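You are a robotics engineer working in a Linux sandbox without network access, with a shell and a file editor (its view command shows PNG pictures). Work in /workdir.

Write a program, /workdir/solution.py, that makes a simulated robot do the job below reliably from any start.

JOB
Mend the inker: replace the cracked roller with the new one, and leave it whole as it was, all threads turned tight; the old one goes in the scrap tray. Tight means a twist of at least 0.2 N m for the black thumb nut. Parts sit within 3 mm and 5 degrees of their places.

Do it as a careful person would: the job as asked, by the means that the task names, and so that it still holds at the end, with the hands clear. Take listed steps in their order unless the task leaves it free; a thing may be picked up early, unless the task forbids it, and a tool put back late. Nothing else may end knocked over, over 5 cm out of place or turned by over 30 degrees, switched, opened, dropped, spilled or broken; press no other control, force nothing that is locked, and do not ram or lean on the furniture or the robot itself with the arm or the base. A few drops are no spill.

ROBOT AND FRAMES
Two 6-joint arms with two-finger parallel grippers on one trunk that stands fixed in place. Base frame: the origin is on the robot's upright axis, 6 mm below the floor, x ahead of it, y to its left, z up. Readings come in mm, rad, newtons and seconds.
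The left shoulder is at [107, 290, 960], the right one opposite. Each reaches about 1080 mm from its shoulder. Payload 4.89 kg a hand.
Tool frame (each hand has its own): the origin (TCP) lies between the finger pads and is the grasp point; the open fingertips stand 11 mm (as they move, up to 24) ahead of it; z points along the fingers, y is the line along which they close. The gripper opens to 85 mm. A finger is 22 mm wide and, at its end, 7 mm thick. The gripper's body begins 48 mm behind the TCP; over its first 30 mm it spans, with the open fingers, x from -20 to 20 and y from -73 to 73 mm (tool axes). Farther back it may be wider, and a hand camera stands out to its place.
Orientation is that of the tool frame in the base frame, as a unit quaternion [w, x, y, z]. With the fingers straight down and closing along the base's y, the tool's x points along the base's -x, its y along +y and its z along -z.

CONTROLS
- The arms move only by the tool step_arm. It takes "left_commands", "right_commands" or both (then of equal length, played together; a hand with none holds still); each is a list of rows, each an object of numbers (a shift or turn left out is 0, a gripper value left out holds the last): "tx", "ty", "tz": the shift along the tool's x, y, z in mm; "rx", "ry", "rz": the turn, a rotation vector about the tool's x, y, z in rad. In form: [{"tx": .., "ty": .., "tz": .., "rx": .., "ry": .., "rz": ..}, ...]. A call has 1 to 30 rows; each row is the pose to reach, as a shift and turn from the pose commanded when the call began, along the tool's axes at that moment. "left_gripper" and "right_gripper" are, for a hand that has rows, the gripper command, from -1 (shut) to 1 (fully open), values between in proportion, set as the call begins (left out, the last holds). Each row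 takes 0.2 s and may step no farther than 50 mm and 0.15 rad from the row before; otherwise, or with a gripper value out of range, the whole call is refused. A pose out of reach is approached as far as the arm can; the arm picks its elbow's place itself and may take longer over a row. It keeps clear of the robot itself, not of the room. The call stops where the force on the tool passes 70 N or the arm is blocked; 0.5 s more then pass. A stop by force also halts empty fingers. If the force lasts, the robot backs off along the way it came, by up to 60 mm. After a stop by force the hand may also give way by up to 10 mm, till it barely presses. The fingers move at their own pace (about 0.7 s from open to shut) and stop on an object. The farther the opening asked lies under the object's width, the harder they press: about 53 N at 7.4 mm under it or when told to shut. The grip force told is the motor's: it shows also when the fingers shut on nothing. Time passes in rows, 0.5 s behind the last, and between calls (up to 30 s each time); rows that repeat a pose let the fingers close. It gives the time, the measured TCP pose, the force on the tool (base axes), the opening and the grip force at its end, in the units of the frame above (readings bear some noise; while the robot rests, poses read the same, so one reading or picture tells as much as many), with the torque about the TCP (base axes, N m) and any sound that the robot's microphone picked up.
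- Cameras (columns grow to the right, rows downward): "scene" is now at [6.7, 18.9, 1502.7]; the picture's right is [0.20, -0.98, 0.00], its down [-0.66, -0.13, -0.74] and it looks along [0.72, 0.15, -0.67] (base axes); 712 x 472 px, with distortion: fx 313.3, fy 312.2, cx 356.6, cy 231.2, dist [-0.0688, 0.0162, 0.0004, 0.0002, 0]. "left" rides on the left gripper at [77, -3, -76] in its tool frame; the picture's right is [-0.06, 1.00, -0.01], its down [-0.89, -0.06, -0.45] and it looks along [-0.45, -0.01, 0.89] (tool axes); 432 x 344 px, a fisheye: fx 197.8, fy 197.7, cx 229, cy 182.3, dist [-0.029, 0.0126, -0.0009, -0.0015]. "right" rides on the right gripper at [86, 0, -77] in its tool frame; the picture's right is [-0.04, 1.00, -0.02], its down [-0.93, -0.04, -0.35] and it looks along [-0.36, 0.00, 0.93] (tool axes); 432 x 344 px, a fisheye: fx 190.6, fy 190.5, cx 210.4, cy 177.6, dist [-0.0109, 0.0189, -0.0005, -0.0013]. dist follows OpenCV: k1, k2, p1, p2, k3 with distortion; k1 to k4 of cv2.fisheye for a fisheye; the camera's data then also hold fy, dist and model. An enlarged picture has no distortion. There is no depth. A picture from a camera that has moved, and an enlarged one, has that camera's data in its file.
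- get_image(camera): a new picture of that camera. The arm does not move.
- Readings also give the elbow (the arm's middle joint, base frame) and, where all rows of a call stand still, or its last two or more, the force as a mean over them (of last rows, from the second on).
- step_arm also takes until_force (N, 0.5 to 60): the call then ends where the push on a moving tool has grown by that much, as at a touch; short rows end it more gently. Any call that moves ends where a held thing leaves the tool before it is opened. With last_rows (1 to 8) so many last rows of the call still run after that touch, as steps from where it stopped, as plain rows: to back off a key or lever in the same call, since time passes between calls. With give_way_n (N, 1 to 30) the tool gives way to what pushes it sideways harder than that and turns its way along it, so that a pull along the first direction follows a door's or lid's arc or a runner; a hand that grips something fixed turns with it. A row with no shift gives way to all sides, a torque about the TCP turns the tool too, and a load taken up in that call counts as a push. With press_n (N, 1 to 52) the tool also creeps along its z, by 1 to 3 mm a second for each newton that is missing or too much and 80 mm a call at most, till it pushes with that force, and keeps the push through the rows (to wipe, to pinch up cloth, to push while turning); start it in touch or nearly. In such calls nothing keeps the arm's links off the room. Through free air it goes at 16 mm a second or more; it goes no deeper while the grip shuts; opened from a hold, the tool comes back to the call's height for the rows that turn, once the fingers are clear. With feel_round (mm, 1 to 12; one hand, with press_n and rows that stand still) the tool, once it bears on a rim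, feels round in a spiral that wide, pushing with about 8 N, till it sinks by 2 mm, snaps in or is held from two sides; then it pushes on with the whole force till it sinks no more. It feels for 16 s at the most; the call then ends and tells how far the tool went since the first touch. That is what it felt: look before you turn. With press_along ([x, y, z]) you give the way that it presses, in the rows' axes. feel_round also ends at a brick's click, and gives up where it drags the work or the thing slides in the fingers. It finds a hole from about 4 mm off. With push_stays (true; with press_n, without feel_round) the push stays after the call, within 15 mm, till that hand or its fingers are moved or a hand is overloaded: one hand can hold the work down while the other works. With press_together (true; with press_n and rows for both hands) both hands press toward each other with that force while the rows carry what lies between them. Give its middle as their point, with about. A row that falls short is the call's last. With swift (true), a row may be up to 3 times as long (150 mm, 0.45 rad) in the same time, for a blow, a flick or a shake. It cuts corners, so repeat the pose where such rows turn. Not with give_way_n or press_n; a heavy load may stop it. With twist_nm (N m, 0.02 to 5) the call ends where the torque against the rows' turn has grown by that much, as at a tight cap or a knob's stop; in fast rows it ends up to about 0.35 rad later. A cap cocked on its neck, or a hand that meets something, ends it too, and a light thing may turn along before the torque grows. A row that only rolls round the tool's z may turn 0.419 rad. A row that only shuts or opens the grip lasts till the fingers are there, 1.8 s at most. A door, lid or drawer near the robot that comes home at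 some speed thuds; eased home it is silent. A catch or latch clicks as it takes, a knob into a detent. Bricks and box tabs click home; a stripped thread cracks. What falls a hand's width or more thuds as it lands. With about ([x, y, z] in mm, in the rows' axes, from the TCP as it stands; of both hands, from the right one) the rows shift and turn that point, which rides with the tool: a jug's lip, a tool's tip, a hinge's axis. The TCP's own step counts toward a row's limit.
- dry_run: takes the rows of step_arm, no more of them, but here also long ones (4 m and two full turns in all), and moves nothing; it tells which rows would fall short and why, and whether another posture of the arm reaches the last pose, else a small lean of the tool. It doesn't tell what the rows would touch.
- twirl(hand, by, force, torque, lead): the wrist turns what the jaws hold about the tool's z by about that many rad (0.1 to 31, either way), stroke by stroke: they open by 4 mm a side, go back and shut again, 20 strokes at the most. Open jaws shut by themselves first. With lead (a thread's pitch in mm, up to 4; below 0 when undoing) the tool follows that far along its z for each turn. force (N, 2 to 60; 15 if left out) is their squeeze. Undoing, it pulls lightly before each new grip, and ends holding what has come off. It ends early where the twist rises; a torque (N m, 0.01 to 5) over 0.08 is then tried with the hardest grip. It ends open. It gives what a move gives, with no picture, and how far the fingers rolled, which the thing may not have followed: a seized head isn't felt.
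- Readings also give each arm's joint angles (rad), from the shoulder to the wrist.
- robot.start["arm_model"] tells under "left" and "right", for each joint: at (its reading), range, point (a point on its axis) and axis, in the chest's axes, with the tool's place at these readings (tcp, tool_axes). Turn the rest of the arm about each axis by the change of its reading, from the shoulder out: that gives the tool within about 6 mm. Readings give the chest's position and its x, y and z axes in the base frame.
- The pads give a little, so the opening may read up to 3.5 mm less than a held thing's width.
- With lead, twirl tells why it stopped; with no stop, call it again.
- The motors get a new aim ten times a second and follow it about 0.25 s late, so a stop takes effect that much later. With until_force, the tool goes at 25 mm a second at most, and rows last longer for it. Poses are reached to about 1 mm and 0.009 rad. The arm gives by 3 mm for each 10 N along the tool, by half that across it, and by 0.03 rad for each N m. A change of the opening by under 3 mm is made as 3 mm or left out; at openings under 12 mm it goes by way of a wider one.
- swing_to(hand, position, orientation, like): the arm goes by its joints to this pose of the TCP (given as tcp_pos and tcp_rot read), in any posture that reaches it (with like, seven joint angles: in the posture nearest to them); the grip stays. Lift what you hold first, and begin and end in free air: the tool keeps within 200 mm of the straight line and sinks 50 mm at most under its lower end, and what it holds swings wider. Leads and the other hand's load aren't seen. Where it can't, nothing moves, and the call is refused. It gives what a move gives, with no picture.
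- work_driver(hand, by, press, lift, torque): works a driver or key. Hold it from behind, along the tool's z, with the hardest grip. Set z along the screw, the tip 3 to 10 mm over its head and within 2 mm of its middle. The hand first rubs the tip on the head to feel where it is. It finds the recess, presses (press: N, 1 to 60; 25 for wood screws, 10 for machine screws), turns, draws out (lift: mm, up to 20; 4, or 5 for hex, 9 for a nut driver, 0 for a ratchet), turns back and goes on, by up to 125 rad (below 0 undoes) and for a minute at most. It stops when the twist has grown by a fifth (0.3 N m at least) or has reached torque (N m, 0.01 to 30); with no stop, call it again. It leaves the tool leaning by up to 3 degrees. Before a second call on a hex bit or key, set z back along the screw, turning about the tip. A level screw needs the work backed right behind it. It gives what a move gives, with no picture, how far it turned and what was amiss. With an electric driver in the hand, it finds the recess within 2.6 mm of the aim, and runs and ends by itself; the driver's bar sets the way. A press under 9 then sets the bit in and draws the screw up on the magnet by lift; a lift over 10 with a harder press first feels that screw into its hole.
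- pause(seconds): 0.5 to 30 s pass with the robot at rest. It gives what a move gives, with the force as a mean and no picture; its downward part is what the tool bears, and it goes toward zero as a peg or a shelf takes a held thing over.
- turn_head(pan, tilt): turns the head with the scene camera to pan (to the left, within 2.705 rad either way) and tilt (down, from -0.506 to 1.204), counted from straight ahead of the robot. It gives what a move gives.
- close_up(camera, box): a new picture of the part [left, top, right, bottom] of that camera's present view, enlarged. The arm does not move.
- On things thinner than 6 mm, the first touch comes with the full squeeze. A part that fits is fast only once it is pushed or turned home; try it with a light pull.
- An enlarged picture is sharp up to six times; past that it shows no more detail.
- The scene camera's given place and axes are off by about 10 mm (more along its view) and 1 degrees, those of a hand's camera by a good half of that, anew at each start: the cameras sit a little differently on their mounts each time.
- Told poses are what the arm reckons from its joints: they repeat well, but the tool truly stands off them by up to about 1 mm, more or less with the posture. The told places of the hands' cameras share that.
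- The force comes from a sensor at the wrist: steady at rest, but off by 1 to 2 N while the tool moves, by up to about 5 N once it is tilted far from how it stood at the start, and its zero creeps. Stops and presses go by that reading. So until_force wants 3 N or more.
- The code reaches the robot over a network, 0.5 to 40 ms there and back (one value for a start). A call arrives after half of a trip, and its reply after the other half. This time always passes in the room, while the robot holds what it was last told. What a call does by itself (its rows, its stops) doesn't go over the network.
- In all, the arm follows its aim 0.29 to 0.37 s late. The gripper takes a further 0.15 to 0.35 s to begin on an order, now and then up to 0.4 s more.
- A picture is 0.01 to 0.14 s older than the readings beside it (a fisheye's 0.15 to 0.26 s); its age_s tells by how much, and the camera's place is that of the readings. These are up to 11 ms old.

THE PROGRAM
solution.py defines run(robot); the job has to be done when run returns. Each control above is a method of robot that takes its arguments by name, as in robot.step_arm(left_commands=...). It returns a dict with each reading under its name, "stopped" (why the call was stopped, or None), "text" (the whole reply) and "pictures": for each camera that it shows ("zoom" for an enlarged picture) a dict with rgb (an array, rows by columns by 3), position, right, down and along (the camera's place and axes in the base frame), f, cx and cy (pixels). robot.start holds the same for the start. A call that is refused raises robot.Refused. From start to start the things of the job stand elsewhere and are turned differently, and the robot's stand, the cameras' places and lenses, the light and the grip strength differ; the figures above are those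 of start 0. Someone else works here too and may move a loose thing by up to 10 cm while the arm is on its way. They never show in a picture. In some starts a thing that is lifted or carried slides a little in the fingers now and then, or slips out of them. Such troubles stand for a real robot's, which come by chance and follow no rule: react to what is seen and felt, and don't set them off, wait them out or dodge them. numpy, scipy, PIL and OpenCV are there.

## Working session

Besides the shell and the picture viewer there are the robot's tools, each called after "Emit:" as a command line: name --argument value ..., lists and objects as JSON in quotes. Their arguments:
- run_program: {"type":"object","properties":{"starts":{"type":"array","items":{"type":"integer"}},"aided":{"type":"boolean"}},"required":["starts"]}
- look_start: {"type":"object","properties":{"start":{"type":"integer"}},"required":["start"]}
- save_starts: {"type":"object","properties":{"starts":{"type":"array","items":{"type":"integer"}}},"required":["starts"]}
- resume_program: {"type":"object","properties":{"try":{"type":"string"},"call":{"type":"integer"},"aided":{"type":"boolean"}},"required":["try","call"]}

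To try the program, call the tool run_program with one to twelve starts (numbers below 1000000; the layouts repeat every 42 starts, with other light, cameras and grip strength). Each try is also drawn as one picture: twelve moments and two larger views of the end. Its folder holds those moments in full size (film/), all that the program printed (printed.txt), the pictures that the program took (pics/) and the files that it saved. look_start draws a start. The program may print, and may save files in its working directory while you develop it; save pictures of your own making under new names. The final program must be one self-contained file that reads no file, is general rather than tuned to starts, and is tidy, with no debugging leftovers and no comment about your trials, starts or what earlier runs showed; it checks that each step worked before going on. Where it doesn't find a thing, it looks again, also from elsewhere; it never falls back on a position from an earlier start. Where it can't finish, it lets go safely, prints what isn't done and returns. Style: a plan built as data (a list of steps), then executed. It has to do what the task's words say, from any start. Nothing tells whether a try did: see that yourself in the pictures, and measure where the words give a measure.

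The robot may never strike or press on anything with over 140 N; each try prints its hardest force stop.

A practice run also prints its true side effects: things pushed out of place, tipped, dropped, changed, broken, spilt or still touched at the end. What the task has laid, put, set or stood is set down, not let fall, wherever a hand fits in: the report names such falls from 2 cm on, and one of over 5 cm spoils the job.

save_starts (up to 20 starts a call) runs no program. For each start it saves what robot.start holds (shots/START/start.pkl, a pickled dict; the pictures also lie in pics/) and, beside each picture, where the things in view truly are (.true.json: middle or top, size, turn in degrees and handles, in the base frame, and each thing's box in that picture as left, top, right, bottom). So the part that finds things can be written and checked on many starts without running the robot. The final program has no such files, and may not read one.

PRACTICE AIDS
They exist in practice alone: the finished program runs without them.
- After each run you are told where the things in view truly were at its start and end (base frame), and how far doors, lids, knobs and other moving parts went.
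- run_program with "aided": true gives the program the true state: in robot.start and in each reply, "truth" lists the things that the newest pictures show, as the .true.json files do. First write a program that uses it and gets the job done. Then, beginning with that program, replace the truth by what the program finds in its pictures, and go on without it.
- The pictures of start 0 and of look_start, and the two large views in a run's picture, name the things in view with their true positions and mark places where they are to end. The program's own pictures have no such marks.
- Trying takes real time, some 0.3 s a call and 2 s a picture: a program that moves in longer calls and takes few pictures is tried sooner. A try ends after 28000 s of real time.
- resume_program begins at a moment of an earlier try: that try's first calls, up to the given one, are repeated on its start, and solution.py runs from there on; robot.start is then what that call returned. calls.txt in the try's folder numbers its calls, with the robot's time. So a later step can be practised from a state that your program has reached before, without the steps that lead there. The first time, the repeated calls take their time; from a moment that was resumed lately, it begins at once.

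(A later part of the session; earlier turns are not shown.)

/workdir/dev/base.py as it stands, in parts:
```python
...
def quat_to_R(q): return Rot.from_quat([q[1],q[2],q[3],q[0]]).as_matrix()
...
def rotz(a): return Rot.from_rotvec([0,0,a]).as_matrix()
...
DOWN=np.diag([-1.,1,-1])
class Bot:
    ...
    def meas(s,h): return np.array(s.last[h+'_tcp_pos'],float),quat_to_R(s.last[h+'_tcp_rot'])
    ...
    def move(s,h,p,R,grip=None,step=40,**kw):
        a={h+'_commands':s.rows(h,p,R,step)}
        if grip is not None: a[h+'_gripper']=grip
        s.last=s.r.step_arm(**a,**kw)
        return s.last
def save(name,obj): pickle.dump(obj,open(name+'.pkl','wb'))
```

Emit:
run_program --starts '[0]' --aided true

```text
start 0: the program ran to its end; ended at 18 s after 19 calls; force stops 0; side effects: none; picture: runs/005_start0/film.png
truly, at the start (base frame, mm): cream rider roller middle [770.0, 194.0, 885.0], turned -78.0 degrees; copper roller middle [770.0, 194.0, 855.0], turned -78.0 degrees; new roller middle [819.0, -101.0, 780.0], turned -79.0 degrees; aluminium bridge middle [770.0, 194.0, 903.0], turned -78.0 degrees; black thumb nut middle [753.0, 278.0, 920.0], turned -78.0 degrees; black thumb nut middle [788.0, 111.0, 920.0], turned -78.0 degrees; cracked roller middle [770.0, 194.0, 817.0], turned -78.0 degrees; scrap tray inside top [738.0, 490.0, 750.0], turned -60.0 degrees
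truly, at the end (base frame, mm): cream rider roller middle [770.0, 194.0, 885.0], turned -78.0 degrees; copper roller middle [770.0, 194.0, 855.0], turned -78.0 degrees; new roller middle [819.0, -101.0, 780.0], turned -79.0 degrees; aluminium bridge middle [770.0, 194.0, 903.0], turned -78.0 degrees; black thumb nut middle [753.0, 278.0, 920.0], turned -78.0 degrees; black thumb nut middle [788.0, 111.0, 920.0], turned -78.0 degrees; cracked roller middle [770.0, 194.0, 817.0], turned -78.0 degrees; scrap tray inside top [738.0, 490.0, 750.0], turned -60.0 degrees; spray bottle middle [950.0, 229.0, 881.0], turned 130.0 degrees; scrap tray middle [738.0, 490.0, 766.0], turned -60.0 degrees
: 0, 'foot_top_z': [796.0, 838.0]}, {'name': 'scrap tray inside', 'top': [738.0, 490.0, 750.0], 'size': [239.0, 114.0], 'yaw': -60.0}]
time: 2.9
left_tcp_pos: [491.6, 433.4, 1185.2]
left_tcp_rot: [-0.001, 0.002, 1.0, 0.001]
left_ft_force: [0.4, 0.3, 0.2]
left_moment: [-0.02, 0.06, 0.0]
left_gripper_width: 85.2
left_gripper_force: 0.0
left_joint angles: [-0.346, -0.185, 0.0, 1.63, 1.443, 1.573, -0.347]
left_elbow: [-11.1, 387.0, 1378.0]
right_tcp_pos: [450.0, -449.9, 1200.1]
right_tcp_rot: [0.001, 0.0, 1.0, 0.002]
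right_ft_force: [0.0, 0.3, 0.1]
right_moment: [-0.05, 0.01, 0.0]
right_gripper_width: 85.2
right_gripper_force: 0.1
right_joint angles: [-0.429, -0.281, 0.0, 1.662, 1.381, 1.567, -0.429]
right_elbow: [-44.0, -364.9, 1367.9]
right joints allow a turn about the tool's z of: [3.491, -2.618]
chest position: [-0.2, 0.0, 959.9]
chest axes: [[1.0, 0.0, 0.0], [0.0, 1.0, -0.0001], [0.0, 0.0001, 1.0]]
head pan, tilt: [0.201, 0.738] dict_keys([])
taken
5.90 times; it has an f, cx and cy of its own {'position': array([   6.7,   19. , 1502.7]), 'right': array([ 0.2   , -0.9798,  0.    ]), 'down': array([-0.6599, -0.1347, -0.7392]), 'along': array([ 0.7243,  0.1478, -0.6735]), 'f': 1849.0, 'cx': 395.2, 'cy': 331.0, 'age_s': 0.052, 'rgb': (475, 712, 3)}
5.82 times; it has an f, cx and cy of its own {'position': array([   6.7,   19.1, 1502.7]), 'right': array([ 2.000e-01, -9.798e-01,  1.000e-04]), 'down': array([-0.6599, -0.1347, -0.7392]), 'along': array([ 0.7243,  0.1478, -0.6735]), 'f': 1824.1, 'cx': -130.2, 'cy': 214.8, 'age_s': 0.039, 'rgb': (475, 712, 3)}
5.81 times; it has an f, cx and cy of its own {'position': array([   6.7,   19.1, 1502.7]), 'right': array([ 2.000e-01, -9.798e-01,  1.000e-04]), 'down': array([-0.6598, -0.1348, -0.7392]), 'along': array([ 0.7243,  0.1478, -0.6735]), 'f': 1820.8, 'cx': 884.1, 'cy': 223.8, 'age_s': 0.025, 'rgb': (475, 712, 3)}
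4.94 times; it has an f, cx and cy of its own {'position': array([   6.7,   19.2, 1502.7]), 'right': array([ 2.000e-01, -9.798e-01,  1.000e-04]), 'down': array([-0.6598, -0.1348, -0.7392]), 'along': array([ 0.7243,  0.1478, -0.6735]), 'f': 1547.9, 'cx': -85.7, 'cy': 545.1, 'age_s': 0.045, 'rgb': (475, 712, 3)}
1.29 times; it has an f, cx and cy of its own {'position': array([551.1, 144. , 985.5]), 'right': array([-0.1643,  0.9858,  0.036 ]), 'down': array([0.5615, 0.0635, 0.825 ]), 'along': array([ 0.811 ,  0.1559, -0.5639]), 'f': 255.8, 'cx': 225.6, 'cy': 220.8, 'age_s': 0.25, 'rgb': (432, 432, 3)}
```

```bash
cd /workdir; ls runs/005_start0 runs/005_start0/*/; cat runs/005_start0/calls.txt | cut -c1-200
```

```text
runs/005_start0:
calls.txt
film
film.png
pics
printed.txt
solution.py

runs/005_start0/film/:
00_0s.png
01_0s.png
02_5s.png
03_5s.png
04_5s.png
05_12s.png
06_12s.png
07_18s.png
08_18s.png
09_18s.png
10_18s.png
11_18s.png

runs/005_start0/pics/:
000_left.json
000_left.png
000_right.json
000_right.png
000_scene.json
000_scene.png
003_scene.json
003_scene.png
004_zoom.json
004_zoom.png
005_zoom.json
005_zoom.png
006_zoom.json
006_zoom.png
007_zoom.json
007_zoom.png
009_left.json
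009_left.png
012_left.json
012_left.png
013_zoom.json
013_zoom.png
015_left.json
015_left.png
016_zoom.json
016_zoom.png
020_left.json
020_left.png
021_zoom.json
021_zoom.png
1 2.9 s step_arm
2 4.7 s step_arm
3 4.7 s get_image
4 4.7 s close_up
5 4.7 s close_up
6 4.8 s close_up
7 4.8 s close_up
8 9.3 s step_arm
9 9.3 s get_image
10 11.6 s step_arm
11 11.6 s get_image
12 11.6 s close_up
13 12.8 s step_arm
14 12.8 s get_image
15 12.8 s close_up
16 14.9 s step_arm
17 18.1 s step_arm
18 18.1 s get_image
19 18.1 s close_up
```

```bash
cd /workdir; cat > dev/mont.py <<'E'
import sys,cv2,numpy as np
def mont(files,out,cols=2,scale=1.0):
    ims=[cv2.imread(f) if isinstance(f,str) else f for f in files]
    ims=[cv2.resize(i,None,fx=scale,fy=scale,interpolation=cv2.INTER_CUBIC if scale>1 else cv2.INTER_AREA) for i in ims]
    h=max(i.shape[0] for i in ims);w=max(i.shape[1] for i in ims)
    rows=(len(ims)+cols-1)//cols
    M=np.zeros((rows*h,cols*w,3),np.uint8)
    for k,i in enumerate(ims): M[k//cols*h:k//cols*h+i.shape[0],k%cols*w:k%cols*w+i.shape[1]]=i
    cv2.imwrite(out,M)
if __name__=='__main__':
    mont(sys.argv[4:],sys.argv[1],int(sys.argv[2]),float(sys.argv[3]))
E
P=runs/005_start0/pics; python3 dev/mont.py /tmp/a.png 2 1 $P/00[4-7]_zoom.png;  python3 dev/mont.py /tmp/b.png 3 1.2 $P/009_left.png $P/012_left.png $P/015_left.png $P/016_zoom.png $P/020_left.png $P/021_zoom.png; tail -5 runs/005_start0/printed.txt
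```

```text
5.90 times; it has an f, cx and cy of its own {'position': array([   6.7,   19. , 1502.7]), 'right': array([ 0.2   , -0.9798,  0.    ]), 'down': array([-0.6599, -0.1347, -0.7392]), 'along': array([ 0.7243,  0.1478, -0.6735]), 'f': 1849.0, 'cx': 395.2, 'cy': 331.0, 'age_s': 0.052, 'rgb': (475, 712, 3)}
5.82 times; it has an f, cx and cy of its own {'position': array([   6.7,   19.1, 1502.7]), 'right': array([ 2.000e-01, -9.798e-01,  1.000e-04]), 'down': array([-0.6599, -0.1347, -0.7392]), 'along': array([ 0.7243,  0.1478, -0.6735]), 'f': 1824.1, 'cx': -130.2, 'cy': 214.8, 'age_s': 0.039, 'rgb': (475, 712, 3)}
5.81 times; it has an f, cx and cy of its own {'position': array([   6.7,   19.1, 1502.7]), 'right': array([ 2.000e-01, -9.798e-01,  1.000e-04]), 'down': array([-0.6598, -0.1348, -0.7392]), 'along': array([ 0.7243,  0.1478, -0.6735]), 'f': 1820.8, 'cx': 884.1, 'cy': 223.8, 'age_s': 0.025, 'rgb': (475, 712, 3)}
4.94 times; it has an f, cx and cy of its own {'position': array([   6.7,   19.2, 1502.7]), 'right': array([ 2.000e-01, -9.798e-01,  1.000e-04]), 'down': array([-0.6598, -0.1348, -0.7392]), 'along': array([ 0.7243,  0.1478, -0.6735]), 'f': 1547.9, 'cx': -85.7, 'cy': 545.1, 'age_s': 0.045, 'rgb': (475, 712, 3)}
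1.29 times; it has an f, cx and cy of its own {'position': array([551.1, 144. , 985.5]), 'right': array([-0.1643,  0.9858,  0.036 ]), 'down': array([0.5615, 0.0635, 0.825 ]), 'along': array([ 0.811 ,  0.1559, -0.5639]), 'f': 255.8, 'cx': 225.6, 'cy': 220.8, 'age_s': 0.25, 'rgb': (432, 432, 3)}
```

View /tmp/a.png

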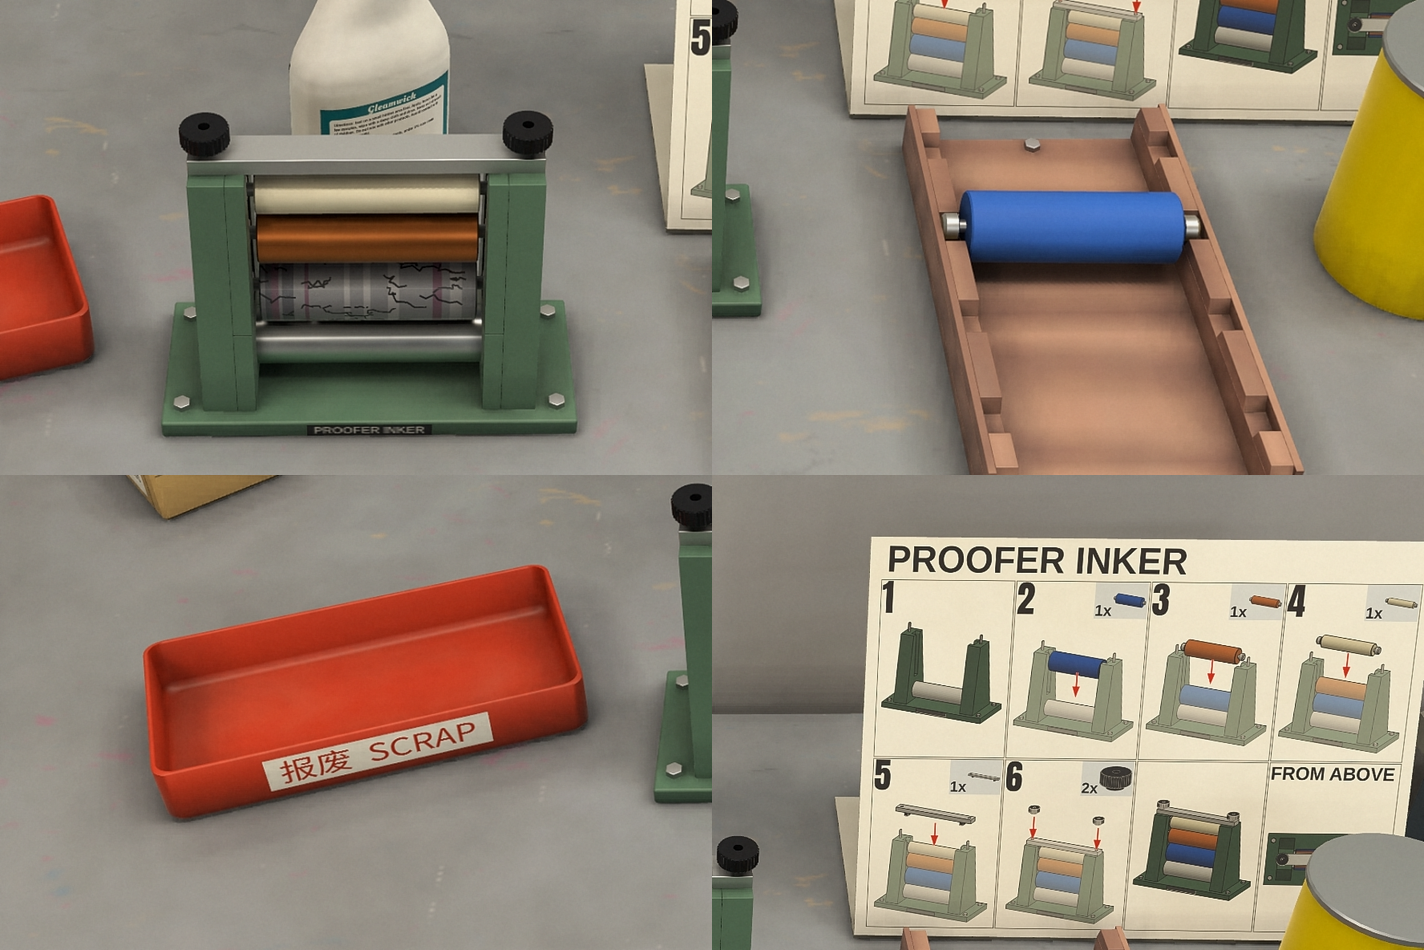

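View /tmp/b.png

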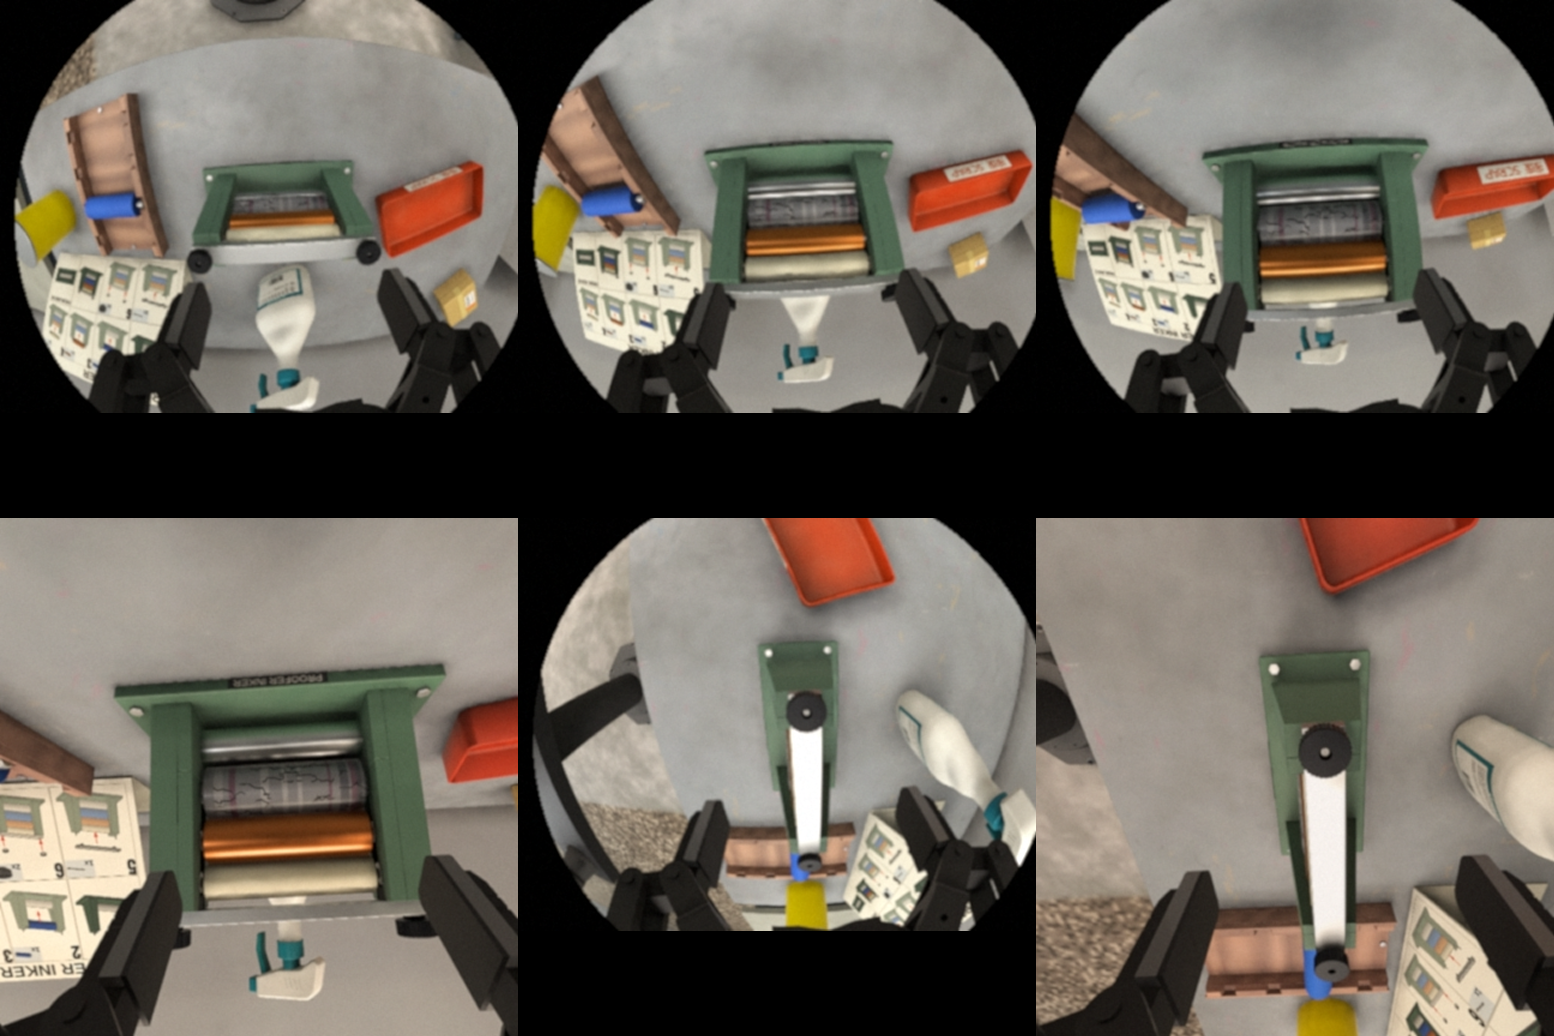

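```bash
cd /workdir; cat > tab.py <<'E'
import json,glob,pickle,numpy as np,sys
sys.path.insert(0,'dev')
from base import *
names=set()
for s in range(60):
    T={}
    for c in ['scene','left','right']:
        for t in json.load(open(f'shots/{s}/pics/000_{c}.true.json'))['things']:
            T[t['name']]=t; names.add(t['name'])
    d=pickle.load(open(f'shots/{s}/start.pkl','rb'))
    try:
        b=T['aluminium bridge'];c=np.array(b['centre']);R=rotz(np.radians(b['yaw']+90))
        n=R.T@(np.array(T['new roller']['centre'])-c); t=R.T@(np.array(T['scrap tray inside']['top'])-c)
        cams=[(quat_to_R(d[h+'_tcp_rot']).T@(d['pictures'][h]['position']-d[h+'_tcp_pos'])).round().astype(int).tolist() for h in('left','right')]
        print(s,c.astype(int),int(b['yaw']+90),int(b['size'][0]),'new',n[:2].round().astype(int),'tray',t[:2].round().astype(int),int(T['scrap tray inside']['yaw']-b['yaw']),int(T['scrap tray inside']['top'][2]),*cams)
    except KeyError as e: print(s,'missing',e)
print(names)
E
python3 tab.py
cat dev/base.py > solution.py; cat >> solution.py <<'E'
def proj(c,P):
    d=np.array(P,float)-c['position']; x,y,z=d@c['right'],d@c['down'],d@c['along']
    return c['cx']+c['f']*x/z, c['cy']+c['f']*y/z
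def run(robot):
    b=Bot(robot)
    T={t['name']:t for t in robot.start['truth']}
    c=np.array(T['copper roller']['centre']); n=np.array(T['new roller']['centre'])
    yaw=np.radians(T['copper roller']['yaw']+90)
    Rz=rotz(yaw)
    r=b.move('left',[450,650,1200],DOWN)
    P=np.array([640,0,1330.])
    r=b.move('right',P,rotz(np.pi/2)@DOWN,grip=0.1)
    robot.turn_head(pan=0,tilt=0.2)
    sc=robot.get_image(camera='scene'); cam=sc['pictures']['scene']
    u,v=proj(cam,P+[0,0,70]);w=85
    z=robot.close_up(camera='scene',box=[int(u-w),int(v-w*.66),int(u+w),int(v+w*.66)]); save('h1',z)
    r=b.move('right',P,DOWN)
    z=robot.close_up(camera='scene',box=[int(u-w),int(v-w*.66),int(u+w),int(v+w*.66)]); save('h2',z)
    b.move('right',n+Rz@[-50,0,130],Rz@DOWN,grip=1); robot.get_image(camera='right')
    z=robot.close_up(camera='right',box=[100,60,320,280])
    z=robot.close_up(camera='right',box=[100,60,200,160])
    print(z['text'],{k:(v if k!='rgb' else v.shape) for k,v in z['pictures']['zoom'].items()})
    z=robot.close_up(camera='right',box=[100,160,300,230])
    print(z['text'],{k:(v if k!='rgb' else v.shape) for k,v in z['pictures']['zoom'].items()})
    b.move('right',[450,-450,1200],DOWN)
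    robot.turn_head(pan=-0.2,tilt=0.75)
    sc=robot.get_image(camera='scene'); cam=sc['pictures']['scene']
    u,v=proj(cam,n+Rz@[-60,0,0]);w=60
    z=robot.close_up(camera='scene',box=[int(u-w),int(v-w*.66),int(u+w),int(v+w*.66)]); print(z.keys())
E
```

```text
0 [770 194 903] 12 189 new [ -13 -299] tray [ 30 296] 18 750 [78, -3, -77] [86, 1, -76]
1 [813 -71 894] 1 193 new [ -12 -300] tray [ 27 299] -19 738 [86, -5, -78] [77, 3, -78]
2 [810 -36 916] -6 211 new [ -14 -300] tray [ 59 288] -10 745 [87, 0, -80] [75, 4, -75]
3 [ 777 -109  899] -11 189 new [ -18 -300] tray [ 41 316] -18 747 [76, -4, -75] [80, 5, -75]
4 [834  14 912] -2 205 new [  -7 -300] tray [ 49 308] 2 746 [82, -2, -77] [77, -5, -77]
5 [811 -10 900] -14 202 new [ -15 -300] tray [ 31 310] -9 737 [78, 4, -80] [78, -3, -77]
6 [785 -17 891] -2 192 new [ -12 -300] tray [ 41 321] 10 736 [78, 0, -74] [86, 1, -78]
7 [804  14 906] 0 192 new [  -9 -300] tray [ 14 307] 8 751 [79, 7, -75] [77, 0, -74]
8 [785 -72 919] -6 216 new [ -13 -300] tray [ 25 308] -15 745 [82, 5, -79] [76, -2, -77]
9 [799  28 897] -13 196 new [ -13 -301] tray [ 18 300] 7 739 [85, 3, -81] [81, 0, -74]
10 [784  -6 902] 0 191 new [ -17 -300] tray [ 17 313] -13 748 [82, 7, -74] [82, 0, -77]
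11 [ 805 -168  906] -12 200 new [ -14 -299] tray [ 19 302] 3 745 [83, -2, -74] [77, 1, -77]
12 [806   9 903] -12 204 new [ -13 -300] tray [ 38 290] 6 738 [78, 0, -73] [84, -1, -79]
13 [769 161 900] 9 201 new [  -8 -299] tray [ 43 308] -3 737 [78, 1, -78] [77, 6, -76]
14 [768 141 912] 12 198 new [ -13 -300] tray [ 36 328] 4 752 [82, 3, -74] [75, -4, -75]
15 [800  30 898] -5 189 new [ -17 -300] tray [ 22 284] 11 745 [79, 6, -75] [83, 2, -78]
16 [786  34 888] 2 189 new [ -15 -301] tray [ 45 319] 12 736 [85, -5, -78] [83, -2, -74]
17 [769 -11 901] -1 198 new [ -15 -300] tray [ 12 307] -6 741 [77, -1, -74] [78, -5, -75]
18 [ 805 -106  894] -7 190 new [ -13 -300] tray [ 22 302] 18 741 [81, 1, -78] [82, -5, -72]
19 [ 804 -156  910] -9 206 new [ -10 -300] tray [ 44 275] 11 744 [76, -4, -75] [86, -2, -78]
20 [793  50 912] -1 197 new [  -9 -300] tray [ 44 309] -17 753 [80, 4, -78] [82, -4, -78]
21 [809  -4 917] 3 205 new [ -13 -300] tray [ 31 297] -8 751 [76, -4, -78] [84, -2, -76]
22 [774 236 893] 14 192 new [ -18 -300] tray [ 26 306] -18 738 [78, -4, -76] [81, -4, -76]
23 [799 131 915] 7 213 new [ -13 -300] tray [ 60 289] -17 743 [84, 3, -79] [77, 1, -74]
24 [794 -23 913] 5 207 new [ -12 -300] tray [ 17 290] -16 745 [82, 3, -75] [81, 3, -72]
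25 [810 -17 912] 14 206 new [ -15 -299] tray [ 54 310] 13 745 [82, 5, -74] [82, 0, -72]
26 [ 778 -261  909] -12 205 new [ -10 -300] tray [ 16 303] -4 743 [83, 1, -76] [84, -4, -77]
27 [828 -25 900] 13 203 new [  -9 -300] tray [ 39 284] 0 736 [83, -1, -80] [85, 1, -76]
28 [820  -6 901] 9 189 new [ -17 -300] tray [ 51 293] -10 749 [77, 2, -79] [75, 1, -73]
29 [793 -11 915] -7 213 new [ -11 -300] tray [ 49 296] 16 742 [85, -4, -79] [81, 2, -78]
30 [802 -47 918] 4 205 new [ -11 -300] tray [ 23 308] 6 752 [86, -1, -79] [78, 3, -74]
31 [856 158 917] 6 204 new [ -15 -300] tray [ 38 325] 17 752 [79, -4, -81] [84, -4, -75]
32 [800  29 902] 1 204 new [ -14 -300] tray [ 55 299] -8 737 [82, -5, -79] [75, 3, -73]
33 [799  86 897] 5 199 new [  -6 -301] tray [ 45 279] -2 736 [79, -1, -74] [81, -2, -77]
34 [ 805 -101  909] -2 215 new [  -6 -299] tray [ 50 308] -5 735 [80, -5, -77] [78, 7, -77]
35 [848 -60 916] 0 215 new [  -5 -300] tray [ 30 274] -3 742 [81, -1, -78] [76, -3, -74]
36 [829 -83 899] -13 194 new [  -8 -299] tray [ 34 287] 6 742 [85, -4, -80] [83, 0, -78]
37 [ 838 -236  912] -12 196 new [ -12 -300] tray [ 51 286] -2 753 [82, -5, -80] [79, -5, -77]
38 [855 117 906] 12 200 new [ -10 -301] tray [ 25 315] 0 744 [76, 4, -74] [83, 3, -76]
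39 [798   7 904] 9 195 new [ -15 -300] tray [ 33 281] -1 747 [85, 3, -77] [78, 1, -78]
40 [809 -91 891] -3 186 new [ -13 -300] tray [ 12 292] -6 741 [84, 5, -81] [81, 6, -79]
41 [819   0 905] -4 189 new [  -9 -299] tray [ 19 320] -5 752 [81, -4, -80] [80, 3, -79]
42 [771 194 903] 12 189 new [ -14 -299] tray [ 29 296] 18 750 [80, -3, -76] [84, 2, -74]
43 [813 -71 894] 1 193 new [ -12 -300] tray [ 27 299] -19 738 [84, -3, -78] [80, 3, -73]
44 [810 -36 916] -6 211 new [ -14 -300] tray [ 59 288] -10 745 [81, -1, -74] [80, -4, -78]
45 [ 777 -109  899] -11 189 new [ -18 -300] tray [ 41 316] -18 747 [78, -1, -80] [78, 0, -72]
46 [834  14 912] -2 205 new [  -7 -300] tray [ 49 308] 2 746 [82, 4, -75] [82, 6, -78]
47 [811 -10 900] -14 202 new [ -15 -300] tray [ 31 310] -9 737 [81, -6, -76] [85, -4, -77]
48 [785 -17 891] -2 192 new [ -12 -300] tray [ 41 321] 10 736 [84, -1, -80] [85, 6, -74]
49 [804  14 906] 0 192 new [  -9 -300] tray [ 14 307] 8 751 [79, -2, -78] [76, 2, -71]
50 [785 -72 919] -6 216 new [ -13 -300] tray [ 25 308] -15 745 [86, 0, -80] [78, 6, -75]
51 [799  28 897] -13 196 new [ -13 -301] tray [ 18 300] 6 739 [74, 1, -74] [83, 8, -78]
52 [784  -6 902] 0 191 new [ -17 -300] tray [ 17 313] -13 748 [82, 6, -74] [83, 1, -75]
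53 [ 805 -168  906] -12 200 new [ -14 -299] tray [ 19 302] 3 745 [84, 6, -76] [77, 6, -74]
54 [806   9 903] -12 204 new [ -13 -299] tray [ 37 290] 6 738 [78, -5, -75] [77, -5, -77]
55 [769 161 900] 9 201 new [  -8 -299] tray [ 43 308] -3 737 [78, 6, -80] [86, 4, -79]
56 [768 141 912] 12 198 new [ -13 -300] tray [ 36 328] 4 752 [83, 3, -80] [83, -5, -79]
57 [800  30 898] -5 189 new [ -17 -300] tray [ 22 284] 11 745 [80, 2, -76] [78, 2, -77]
58 [786  34 888] 2 189 new [ -15 -301] tray [ 45 319] 12 736 [82, 4, -81] [82, 4, -78]
59 [769 -11 901] -1 198 new [ -15 -300] tray [ 12 307] -6 741 [78, 1, -75] [81, -3, -74]
{'new roller', 'tall can with yellow ink', 'black thumb nut', 'scrap tray inside', 'cream rider roller', 'scrap tray', 'copper roller', 'leather ink dabber', 'cracked roller', 'oil can', 'spray bottle', 'aluminium bridge', 'vacuum flask'}
```

Emit:
run_program --starts '[0]' --aided true

```text
start 0: the program ran to its end; ended at 15 s after 16 calls; force stops 0; side effects: none; picture: runs/006_start0/film.png
truly, at the start (base frame, mm): cream rider roller middle [770.0, 194.0, 885.0], turned -78.0 degrees; copper roller middle [770.0, 194.0, 855.0], turned -78.0 degrees; new roller middle [819.0, -101.0, 780.0], turned -79.0 degrees; aluminium bridge middle [770.0, 194.0, 903.0], turned -78.0 degrees; black thumb nut middle [753.0, 278.0, 920.0], turned -78.0 degrees; black thumb nut middle [788.0, 111.0, 920.0], turned -78.0 degrees; cracked roller middle [770.0, 194.0, 817.0], turned -78.0 degrees; scrap tray inside top [738.0, 490.0, 750.0], turned -60.0 degrees
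truly, at the end (base frame, mm): cream rider roller middle [770.0, 194.0, 885.0], turned -78.0 degrees; copper roller middle [770.0, 194.0, 855.0], turned -78.0 degrees; new roller middle [819.0, -101.0, 780.0], turned -79.0 degrees; aluminium bridge middle [770.0, 194.0, 903.0], turned -78.0 degrees; black thumb nut middle [753.0, 278.0, 920.0], turned -78.0 degrees; black thumb nut middle [788.0, 111.0, 920.0], turned -78.0 degrees; cracked roller middle [770.0, 194.0, 817.0], turned -78.0 degrees; scrap tray inside top [738.0, 490.0, 750.0], turned -60.0 degrees
3.11 times; it has an f, cx and cy of its own {'position': array([ 685.7, -128.4,  987.1]), 'right': array([-0.1632,  0.9865,  0.0161]), 'down': array([0.9247, 0.1472, 0.3511]), 'along': array([ 0.3439,  0.0722, -0.9362]), 'f': 592.1, 'cx': 460.5, 'cy': 486.8, 'age_s': 0.231, 'rgb': (432, 432, 3)}
1.89 times; it has an f, cx and cy of its own {'position': array([ 685.7, -128.4,  987. ]), 'right': array([-0.1632,  0.9865,  0.016 ]), 'down': array([0.9248, 0.1473, 0.3511]), 'along': array([ 0.3439,  0.0722, -0.9362]), 'f': 360.3, 'cx': 243.2, 'cy': 177.0, 'age_s': 0.241, 'rgb': (432, 432, 3)}
dict_keys(['stopped', 'text', '5.88 times; it has an f, cx and cy of its own', 'truth', 'pictures'])
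```

```bash
cd /workdir; P=runs/006_start0/pics; ls $P | grep png | tr '\n' ' '; ls runs/006_start0; Z=($(ls $P/*_zoom.png)); python3 dev/mont.py /tmp/a.png 2 1 ${Z[0]} ${Z[1]} ${Z[5]};  python3 dev/mont.py /tmp/b.png 4 0.9 $(ls $P/0*_right.png | tail -1) ${Z[2]} ${Z[3]} ${Z[4]}; for i in 0 1; do cat ${Z[$i]%.png}.json; echo; done
```

```text
000_left.png 000_right.png 000_scene.png 005_scene.png 006_zoom.png 008_zoom.png 010_right.png 011_zoom.png 012_zoom.png 013_zoom.png 017_scene.png 018_zoom.png calls.txt
film
film.png
h1.pkl
h2.pkl
pics
printed.txt
solution.py
{"position": [22.0, -0.1, 1558.4], "right": [-0.001, -1.0, 0.0], "down": [-0.2007, 0.0002, -0.9797], "along": [0.9797, -0.001, -0.2007], "f": 1301.5, "cx": 358.5, "cy": 174.8, "age_s": 0.02}
{"position": [22.0, -0.1, 1558.4], "right": [-0.001, -1.0, 0.0], "down": [-0.2006, 0.0002, -0.9797], "along": [0.9797, -0.001, -0.2006], "f": 1301.5, "cx": 358.5, "cy": 174.8, "age_s": 0.022}
```

View /tmp/a.png

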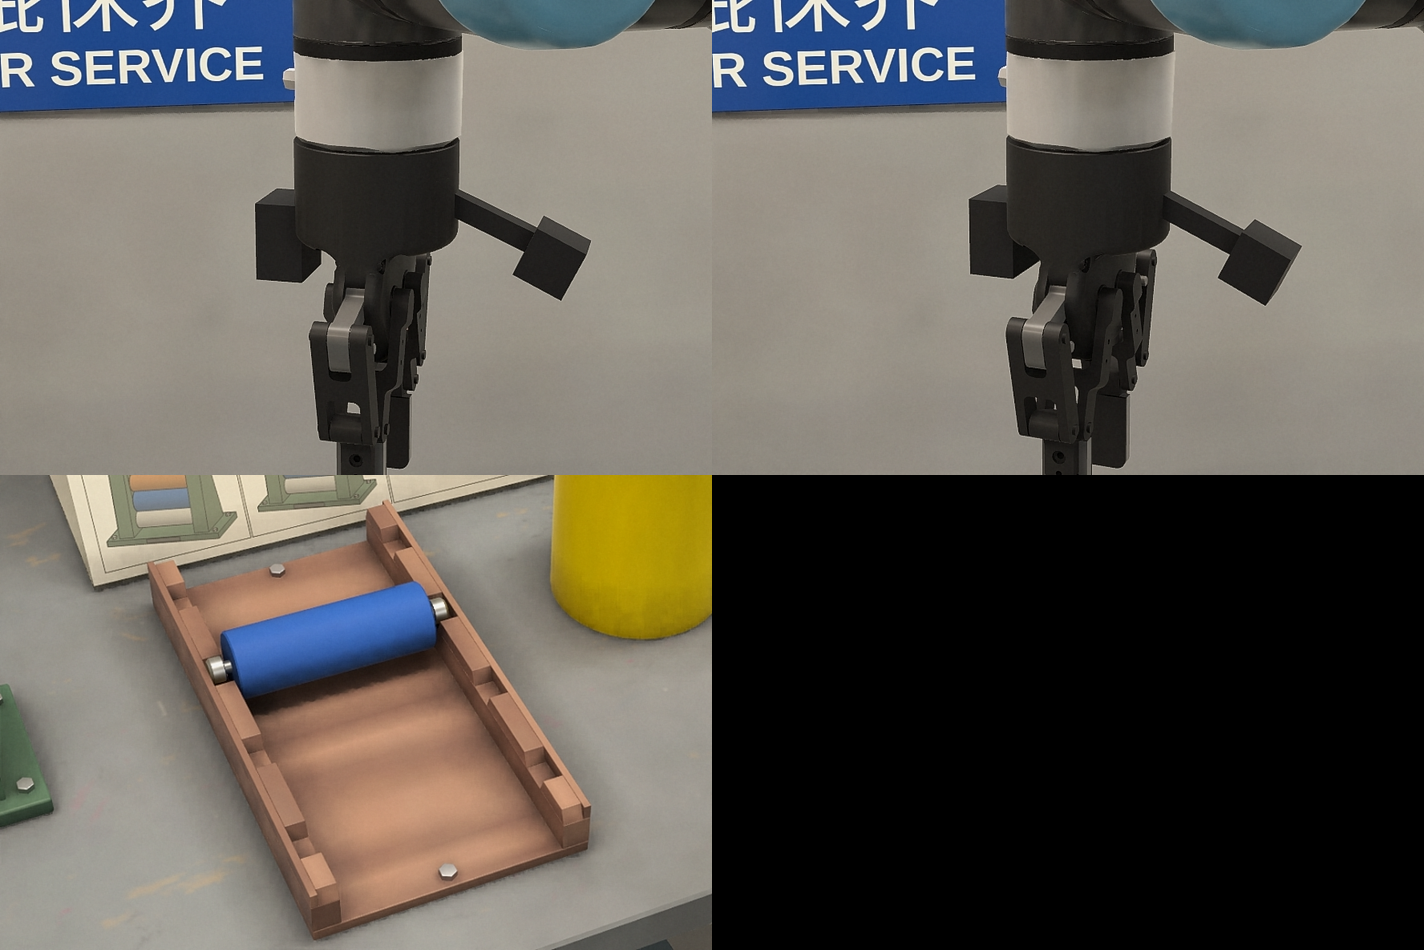

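View /tmp/b.png

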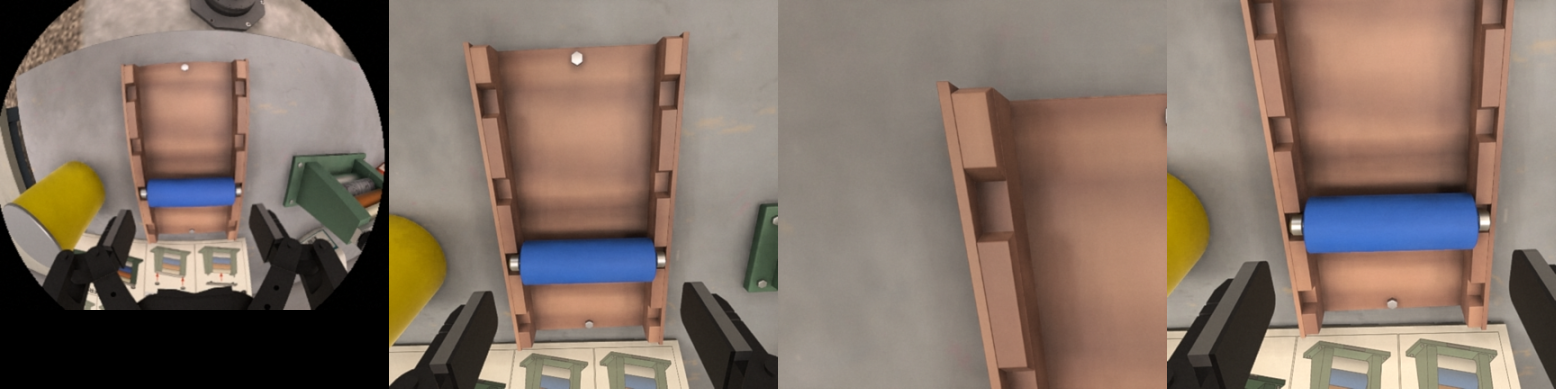

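```bash
cd /workdir; cat runs/006_start0/calls.txt | head -9; python3 - <<'E'
import pickle
for n in('h1','h2'):
    d=pickle.load(open(f'runs/006_start0/{n}.pkl','rb')); print(d.keys(), d['text'])
E
python3 dev/mont.py /tmp/a.png 3 0.6 runs/006_start0/film/0[2-7]*.png; ls runs/006_start0/film
```

```text
1 1.9 s step_arm
2 4.7 s step_arm
3 6.0 s turn_head
4 6.0 s get_image
5 6.0 s close_up
6 7.1 s step_arm
7 7.1 s close_up
8 10.2 s step_arm
9 10.2 s get_image
dict_keys(['stopped', 'text', '4.15 times; it has an f, cx and cy of its own', 'truth', 'pictures']) 4.15 times; it has an f, cx and cy of its own
dict_keys(['stopped', 'text', '4.15 times; it has an f, cx and cy of its own', 'truth', 'pictures']) 4.15 times; it has an f, cx and cy of its own
00_0s.png
01_0s.png
02_6s.png
03_6s.png
04_6s.png
05_6s.png
06_14s.png
07_14s.png
08_15s.png
09_15s.png
10_15s.png
11_15s.png
```

View /tmp/a.png

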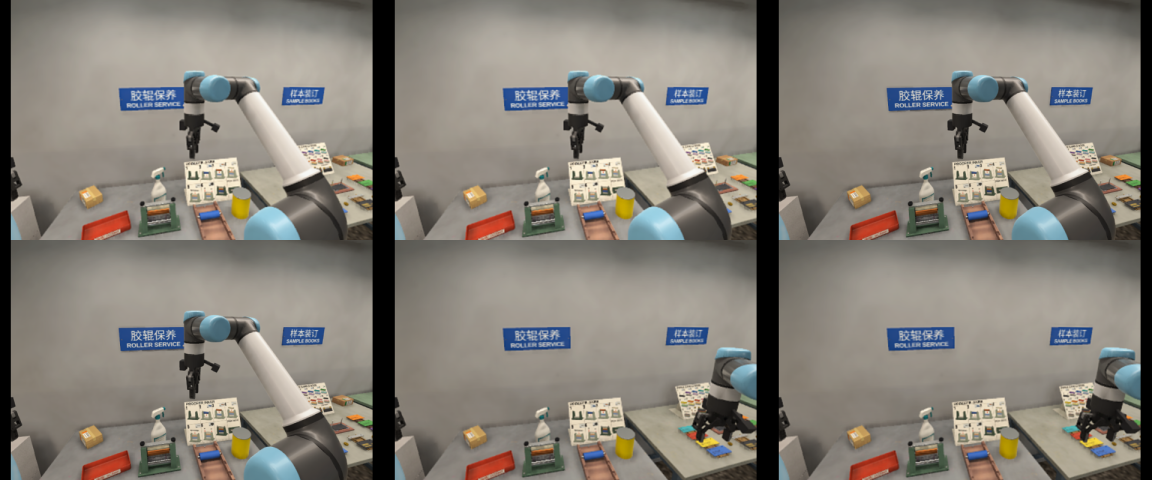

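```bash
cd /workdir; cat > dev/reach.py <<'E'
import json,pickle,numpy as np,sys
sys.path.insert(0,'dev')
from base import *
for s in (0,1,38):
  d=pickle.load(open(f'shots/{s}/start.pkl','rb'))
  for h in('left','right'):
    m=d['arm_model'][h];P=np.array(m['point']);A=np.array(m['axis'])
    a=A[1]
    def dec(v): return round(float(v@a),1),round(float(np.linalg.norm(v-(v@a)*a)),1)
    print(h,P[0],[dec(P[j]-P[i]) for i,j in[(0,1),(1,3),(3,4),(4,5),(5,6)]],dec(np.array(m['tcp'])-P[6]))
def reach(z): return np.sqrt(817**2-(z+242-960)**2)+100
print('test pose margin',reach(1330)-np.hypot(580,420))
out=[]
for s in range(42):
    T=json.load(open(f'shots/{s}/pics/000_scene.true.json'))['things']+json.load(open(f'shots/{s}/pics/000_left.true.json'))['things']+json.load(open(f'shots/{s}/pics/000_right.true.json'))['things']
    D={t['name']:t for t in T}
    b=D['aluminium bridge'];c=np.array(b['centre']);R=rotz(np.radians(b['yaw']+90));k=b['size'][0]/189
    def mg(p): return tuple(int(reach(p[2])-np.hypot(p[0]-60,p[1]-y)) for y in(420,-420))
    print(s,'nutL',mg(c+R@[0,85.5*k,17*k+20]),'nutR',mg(c+R@[0,-85.5*k,17*k+20]),'mid',mg(c+[0,0,50]),'new',mg(np.array(D['new roller']['centre'])+[0,0,50]),'tray',mg(np.array(D['scrap tray inside']['top'])+[0,0,70]))
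E
python3 dev/reach.py
```

```text
left [ 60. 420.   0.] [(-138.0, 0.0), (131.0, 425.0), (0.0, 392.0), (-127.0, 0.0), (0.2, 141.5)] (0.3, 142.0)
right [  60. -420.    0.] [(138.0, 0.0), (-131.0, 425.0), (0.0, 392.0), (126.9, 0.0), (0.0, 141.4)] (-0.1, 142.1)
left [ 60. 420.   0.] [(-138.0, 0.0), (131.0, 425.0), (-0.0, 392.0), (-127.0, 0.0), (-0.1, 141.4)] (-0.0, 142.0)
right [  60. -420.    0.] [(138.0, 0.0), (-131.0, 425.0), (0.0, 392.0), (127.0, 0.0), (0.0, 141.4)] (-0.1, 142.1)
left [ 60. 420.   0.] [(-138.0, 0.0), (131.0, 425.0), (-0.0, 392.0), (-126.9, 0.1), (-0.1, 141.4)] (-0.1, 142.1)
right [  60. -420.    0.] [(138.0, 0.0), (-131.0, 425.0), (0.0, 392.0), (127.0, 0.0), (-0.0, 141.4)] (0.1, 142.1)
test pose margin -74.856613988336
0 nutL (179, -96) nutR (95, -14) mid (137, -56) new (-11, 85) tray (229, -224)
1 nutL (35, 19) nutR (-61, 90) mid (-13, 55) new (-176, 163) tray (113, -98)
2 nutL (40, -16) nutR (-40, 87) mid (0, 35) new (-122, 199) tray (53, -158)
3 nutL (29, 54) nutR (-43, 150) mid (-7, 102) new (-131, 267) tray (63, -110)
4 nutL (45, -55) nutR (-34, 40) mid (5, -7) new (-125, 140) tray (71, -203)
5 nutL (41, -33) nutR (-7, 90) mid (17, 27) new (-66, 235) tray (45, -195)
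6 nutL (81, 12) nutR (-2, 101) mid (39, 56) new (-106, 200) tray (126, -148)
7 nutL (75, -22) nutR (-7, 64) mid (33, 20) new (-109, 162) tray (146, -149)
8 nutL (46, 21) nutR (-45, 123) mid (1, 73) new (-132, 226) tray (106, -106)
9 nutL (69, -40) nutR (24, 82) mid (47, 20) new (-37, 232) tray (81, -192)
10 nutL (86, 6) nutR (0, 91) mid (42, 48) new (-103, 193) tray (161, -127)
11 nutL (-27, 48) nutR (-107, 140) mid (-67, 95) new (-194, 239) tray (33, -77)
12 nutL (56, -38) nutR (2, 84) mid (30, 21) new (-60, 225) tray (57, -187)
13 nutL (171, -78) nutR (83, 12) mid (128, -33) new (-21, 110) tray (207, -223)
14 nutL (167, -63) nutR (69, 16) mid (118, -23) new (-42, 105) tray (233, -205)
15 nutL (80, -31) nutR (14, 69) mid (47, 17) new (-68, 196) tray (116, -162)
16 nutL (107, -11) nutR (22, 73) mid (64, 30) new (-85, 173) tray (149, -172)
17 nutL (98, 18) nutR (8, 110) mid (53, 64) new (-94, 212) tray (175, -107)
18 nutL (14, 34) nutR (-66, 119) mid (-26, 76) new (-166, 214) tray (75, -98)
19 nutL (-16, 45) nutR (-105, 134) mid (-60, 90) new (-199, 222) tray (24, -73)
20 nutL (97, -39) nutR (19, 58) mid (58, 8) new (-74, 169) tray (125, -192)
21 nutL (67, -19) nutR (-32, 61) mid (17, 21) new (-135, 147) tray (136, -135)
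22 nutL (188, -125) nutR (106, -42) mid (148, -84) new (4, 61) tray (236, -254)
23 nutL (129, -91) nutR (38, 4) mid (85, -43) new (-53, 106) tray (148, -227)
24 nutL (77, 6) nutR (-32, 80) mid (22, 44) new (-144, 155) tray (169, -88)
25 nutL (77, 4) nutR (-52, 49) mid (11, 28) new (-180, 94) tray (173, -109)
26 nutL (-60, 105) nutR (-156, 182) mid (-108, 145) new (-257, 250) tray (25, -4)
27 nutL (59, -3) nutR (-65, 40) mid (-4, 19) new (-198, 77) tray (153, -94)
28 nutL (65, -10) nutR (-39, 46) mid (11, 17) new (-162, 111) tray (134, -133)
29 nutL (65, -17) nutR (-10, 95) mid (28, 39) new (-89, 214) tray (81, -163)
30 nutL (56, 10) nutR (-53, 82) mid (1, 47) new (-165, 153) tray (150, -98)
31 nutL (77, -151) nutR (1, -59) mid (40, -105) new (-78, 50) tray (107, -297)
32 nutL (89, -29) nutR (0, 63) mid (45, 17) new (-95, 164) tray (116, -176)
33 nutL (116, -55) nutR (29, 32) mid (73, -11) new (-77, 124) tray (151, -181)
34 nutL (23, 27) nutR (-81, 109) mid (-28, 70) new (-186, 181) tray (78, -107)
35 nutL (5, -29) nutR (-95, 51) mid (-44, 12) new (-195, 124) tray (68, -123)
36 nutL (-5, -7) nutR (-65, 96) mid (-35, 44) new (-143, 214) tray (14, -147)
37 nutL (-95, 42) nutR (-178, 117) mid (-137, 80) new (-271, 196) tray (-57, -85)
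38 nutL (79, -111) nutR (-17, -44) mid (30, -77) new (-128, 28) tray (157, -224)
39 nutL (91, -2) nutR (-17, 60) mid (36, 29) new (-139, 128) tray (172, -105)
40 nutL (23, 30) nutR (-63, 105) mid (-20, 67) new (-173, 189) tray (105, -81)
41 nutL (50, -31) nutR (-21, 61) mid (14, 14) new (-114, 169) tray (103, -178)
```

```bash
cd /workdir; cat >> dev/base.py <<'E'
def G(w): return float(np.clip(w/42.5-1,-1,1))
def brief(r,h,tag=''):
    extra=[l for l in r['text'].split('\n') if not l.startswith(('left','right','chest','head','time'))]
    print(tag,'t',r.get('time'),r.get(h+'_tcp_pos'),'F',r.get(h+'_ft_force'),'M',r.get(h+'_moment'),'w',r.get(h+'_gripper_width'),r.get(h+'_gripper_force'),'|',r['stopped'],extra)
def proj(c,P):
    d=np.array(P,float)-c['position']; x,y,z=d@c['right'],d@c['down'],d@c['along']
    if c.get('model')=='fisheye':
        r=np.hypot(x,y); th=np.arctan2(r,z); k=c['dist']; th=th*(1+k[0]*th**2+k[1]*th**4+k[2]*th**6+k[3]*th**8)
        return c['cx']+c['f']*th*x/r,c['cy']+c['fy']*th*y/r
    return c['cx']+c['f']*x/z, c['cy']+c['f']*y/z
def zoom(robot,h,P,w):
    cam=robot.get_image(camera=h)['pictures'][h]
    u,v=proj(cam,P)
    return robot.close_up(camera=h,box=[int(u-w),int(v-w),int(u+w),int(v+w)])
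def tr(r,*names):
    for t in r.get('truth',[]):
        if any(n in t['name'] for n in names): print('   truth',t['name'],t.get('centre'),t.get('yaw'),t.get('tilt'))
E
cat dev/base.py > solution.py; cat >> solution.py <<'E'
def run(robot):
    b=Bot(robot); h='left'
    T={t['name']:t for t in robot.start['truth']}
    nuts=sorted([np.array(t['centre']) for t in robot.start['truth'] if 'nut' in t['name']],key=lambda p:-p[1])
    c=np.array(T['copper roller']['centre']); tz=T['scrap tray inside']['top'][2]-4
    Rz=rotz(np.radians(T['copper roller']['yaw']+90)); R=Rz@DOWN
    b.move('right',[450,-450,1200],DOWN)
    for i,n in enumerate(nuts):
        brief(b.move(h,n+[0,0,70],R,grip=G(40)),h,'above')
        brief(b.move(h,n+[0,0,19],R),h,'at')
        tr(zoom(robot,h,n,50),'nut')
        for k in range(8):
            b.last=robot.twirl(hand=h,by=-6.28 if i==0 else -31,lead=-1.0); brief(b.last,h,'twirl')
            tr(robot.get_image(camera=h),'nut')
            if b.last[h+'_gripper_force']>5: break
        p,Rn=b.meas(h)
        brief(b.move(h,p+[0,0,40],Rn),h,'up')
        brief(b.move(h,p+[0,0,40],R),h,'up')
        tr(zoom(robot,h,n+[0,0,10],60),'nut')
        q=c+Rz@[-110,50-100*i,0]
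        b.move(h,[q[0],q[1],p[2]+40],R)
        b.move(h,[q[0],q[1],tz+35],R)
        brief(b.move(h,[q[0],q[1],tz+15],R,until_force=4),h,'down')
        p,Rn=b.meas(h)
        b.move(h,p,Rn,grip=G(45)); b.move(h,p+[0,0,50],R); tr(zoom(robot,h,[q[0],q[1],tz],50),'nut')
        b.move(h,[q[0],q[1],1000],R)
E
```

```text
(no output)
```

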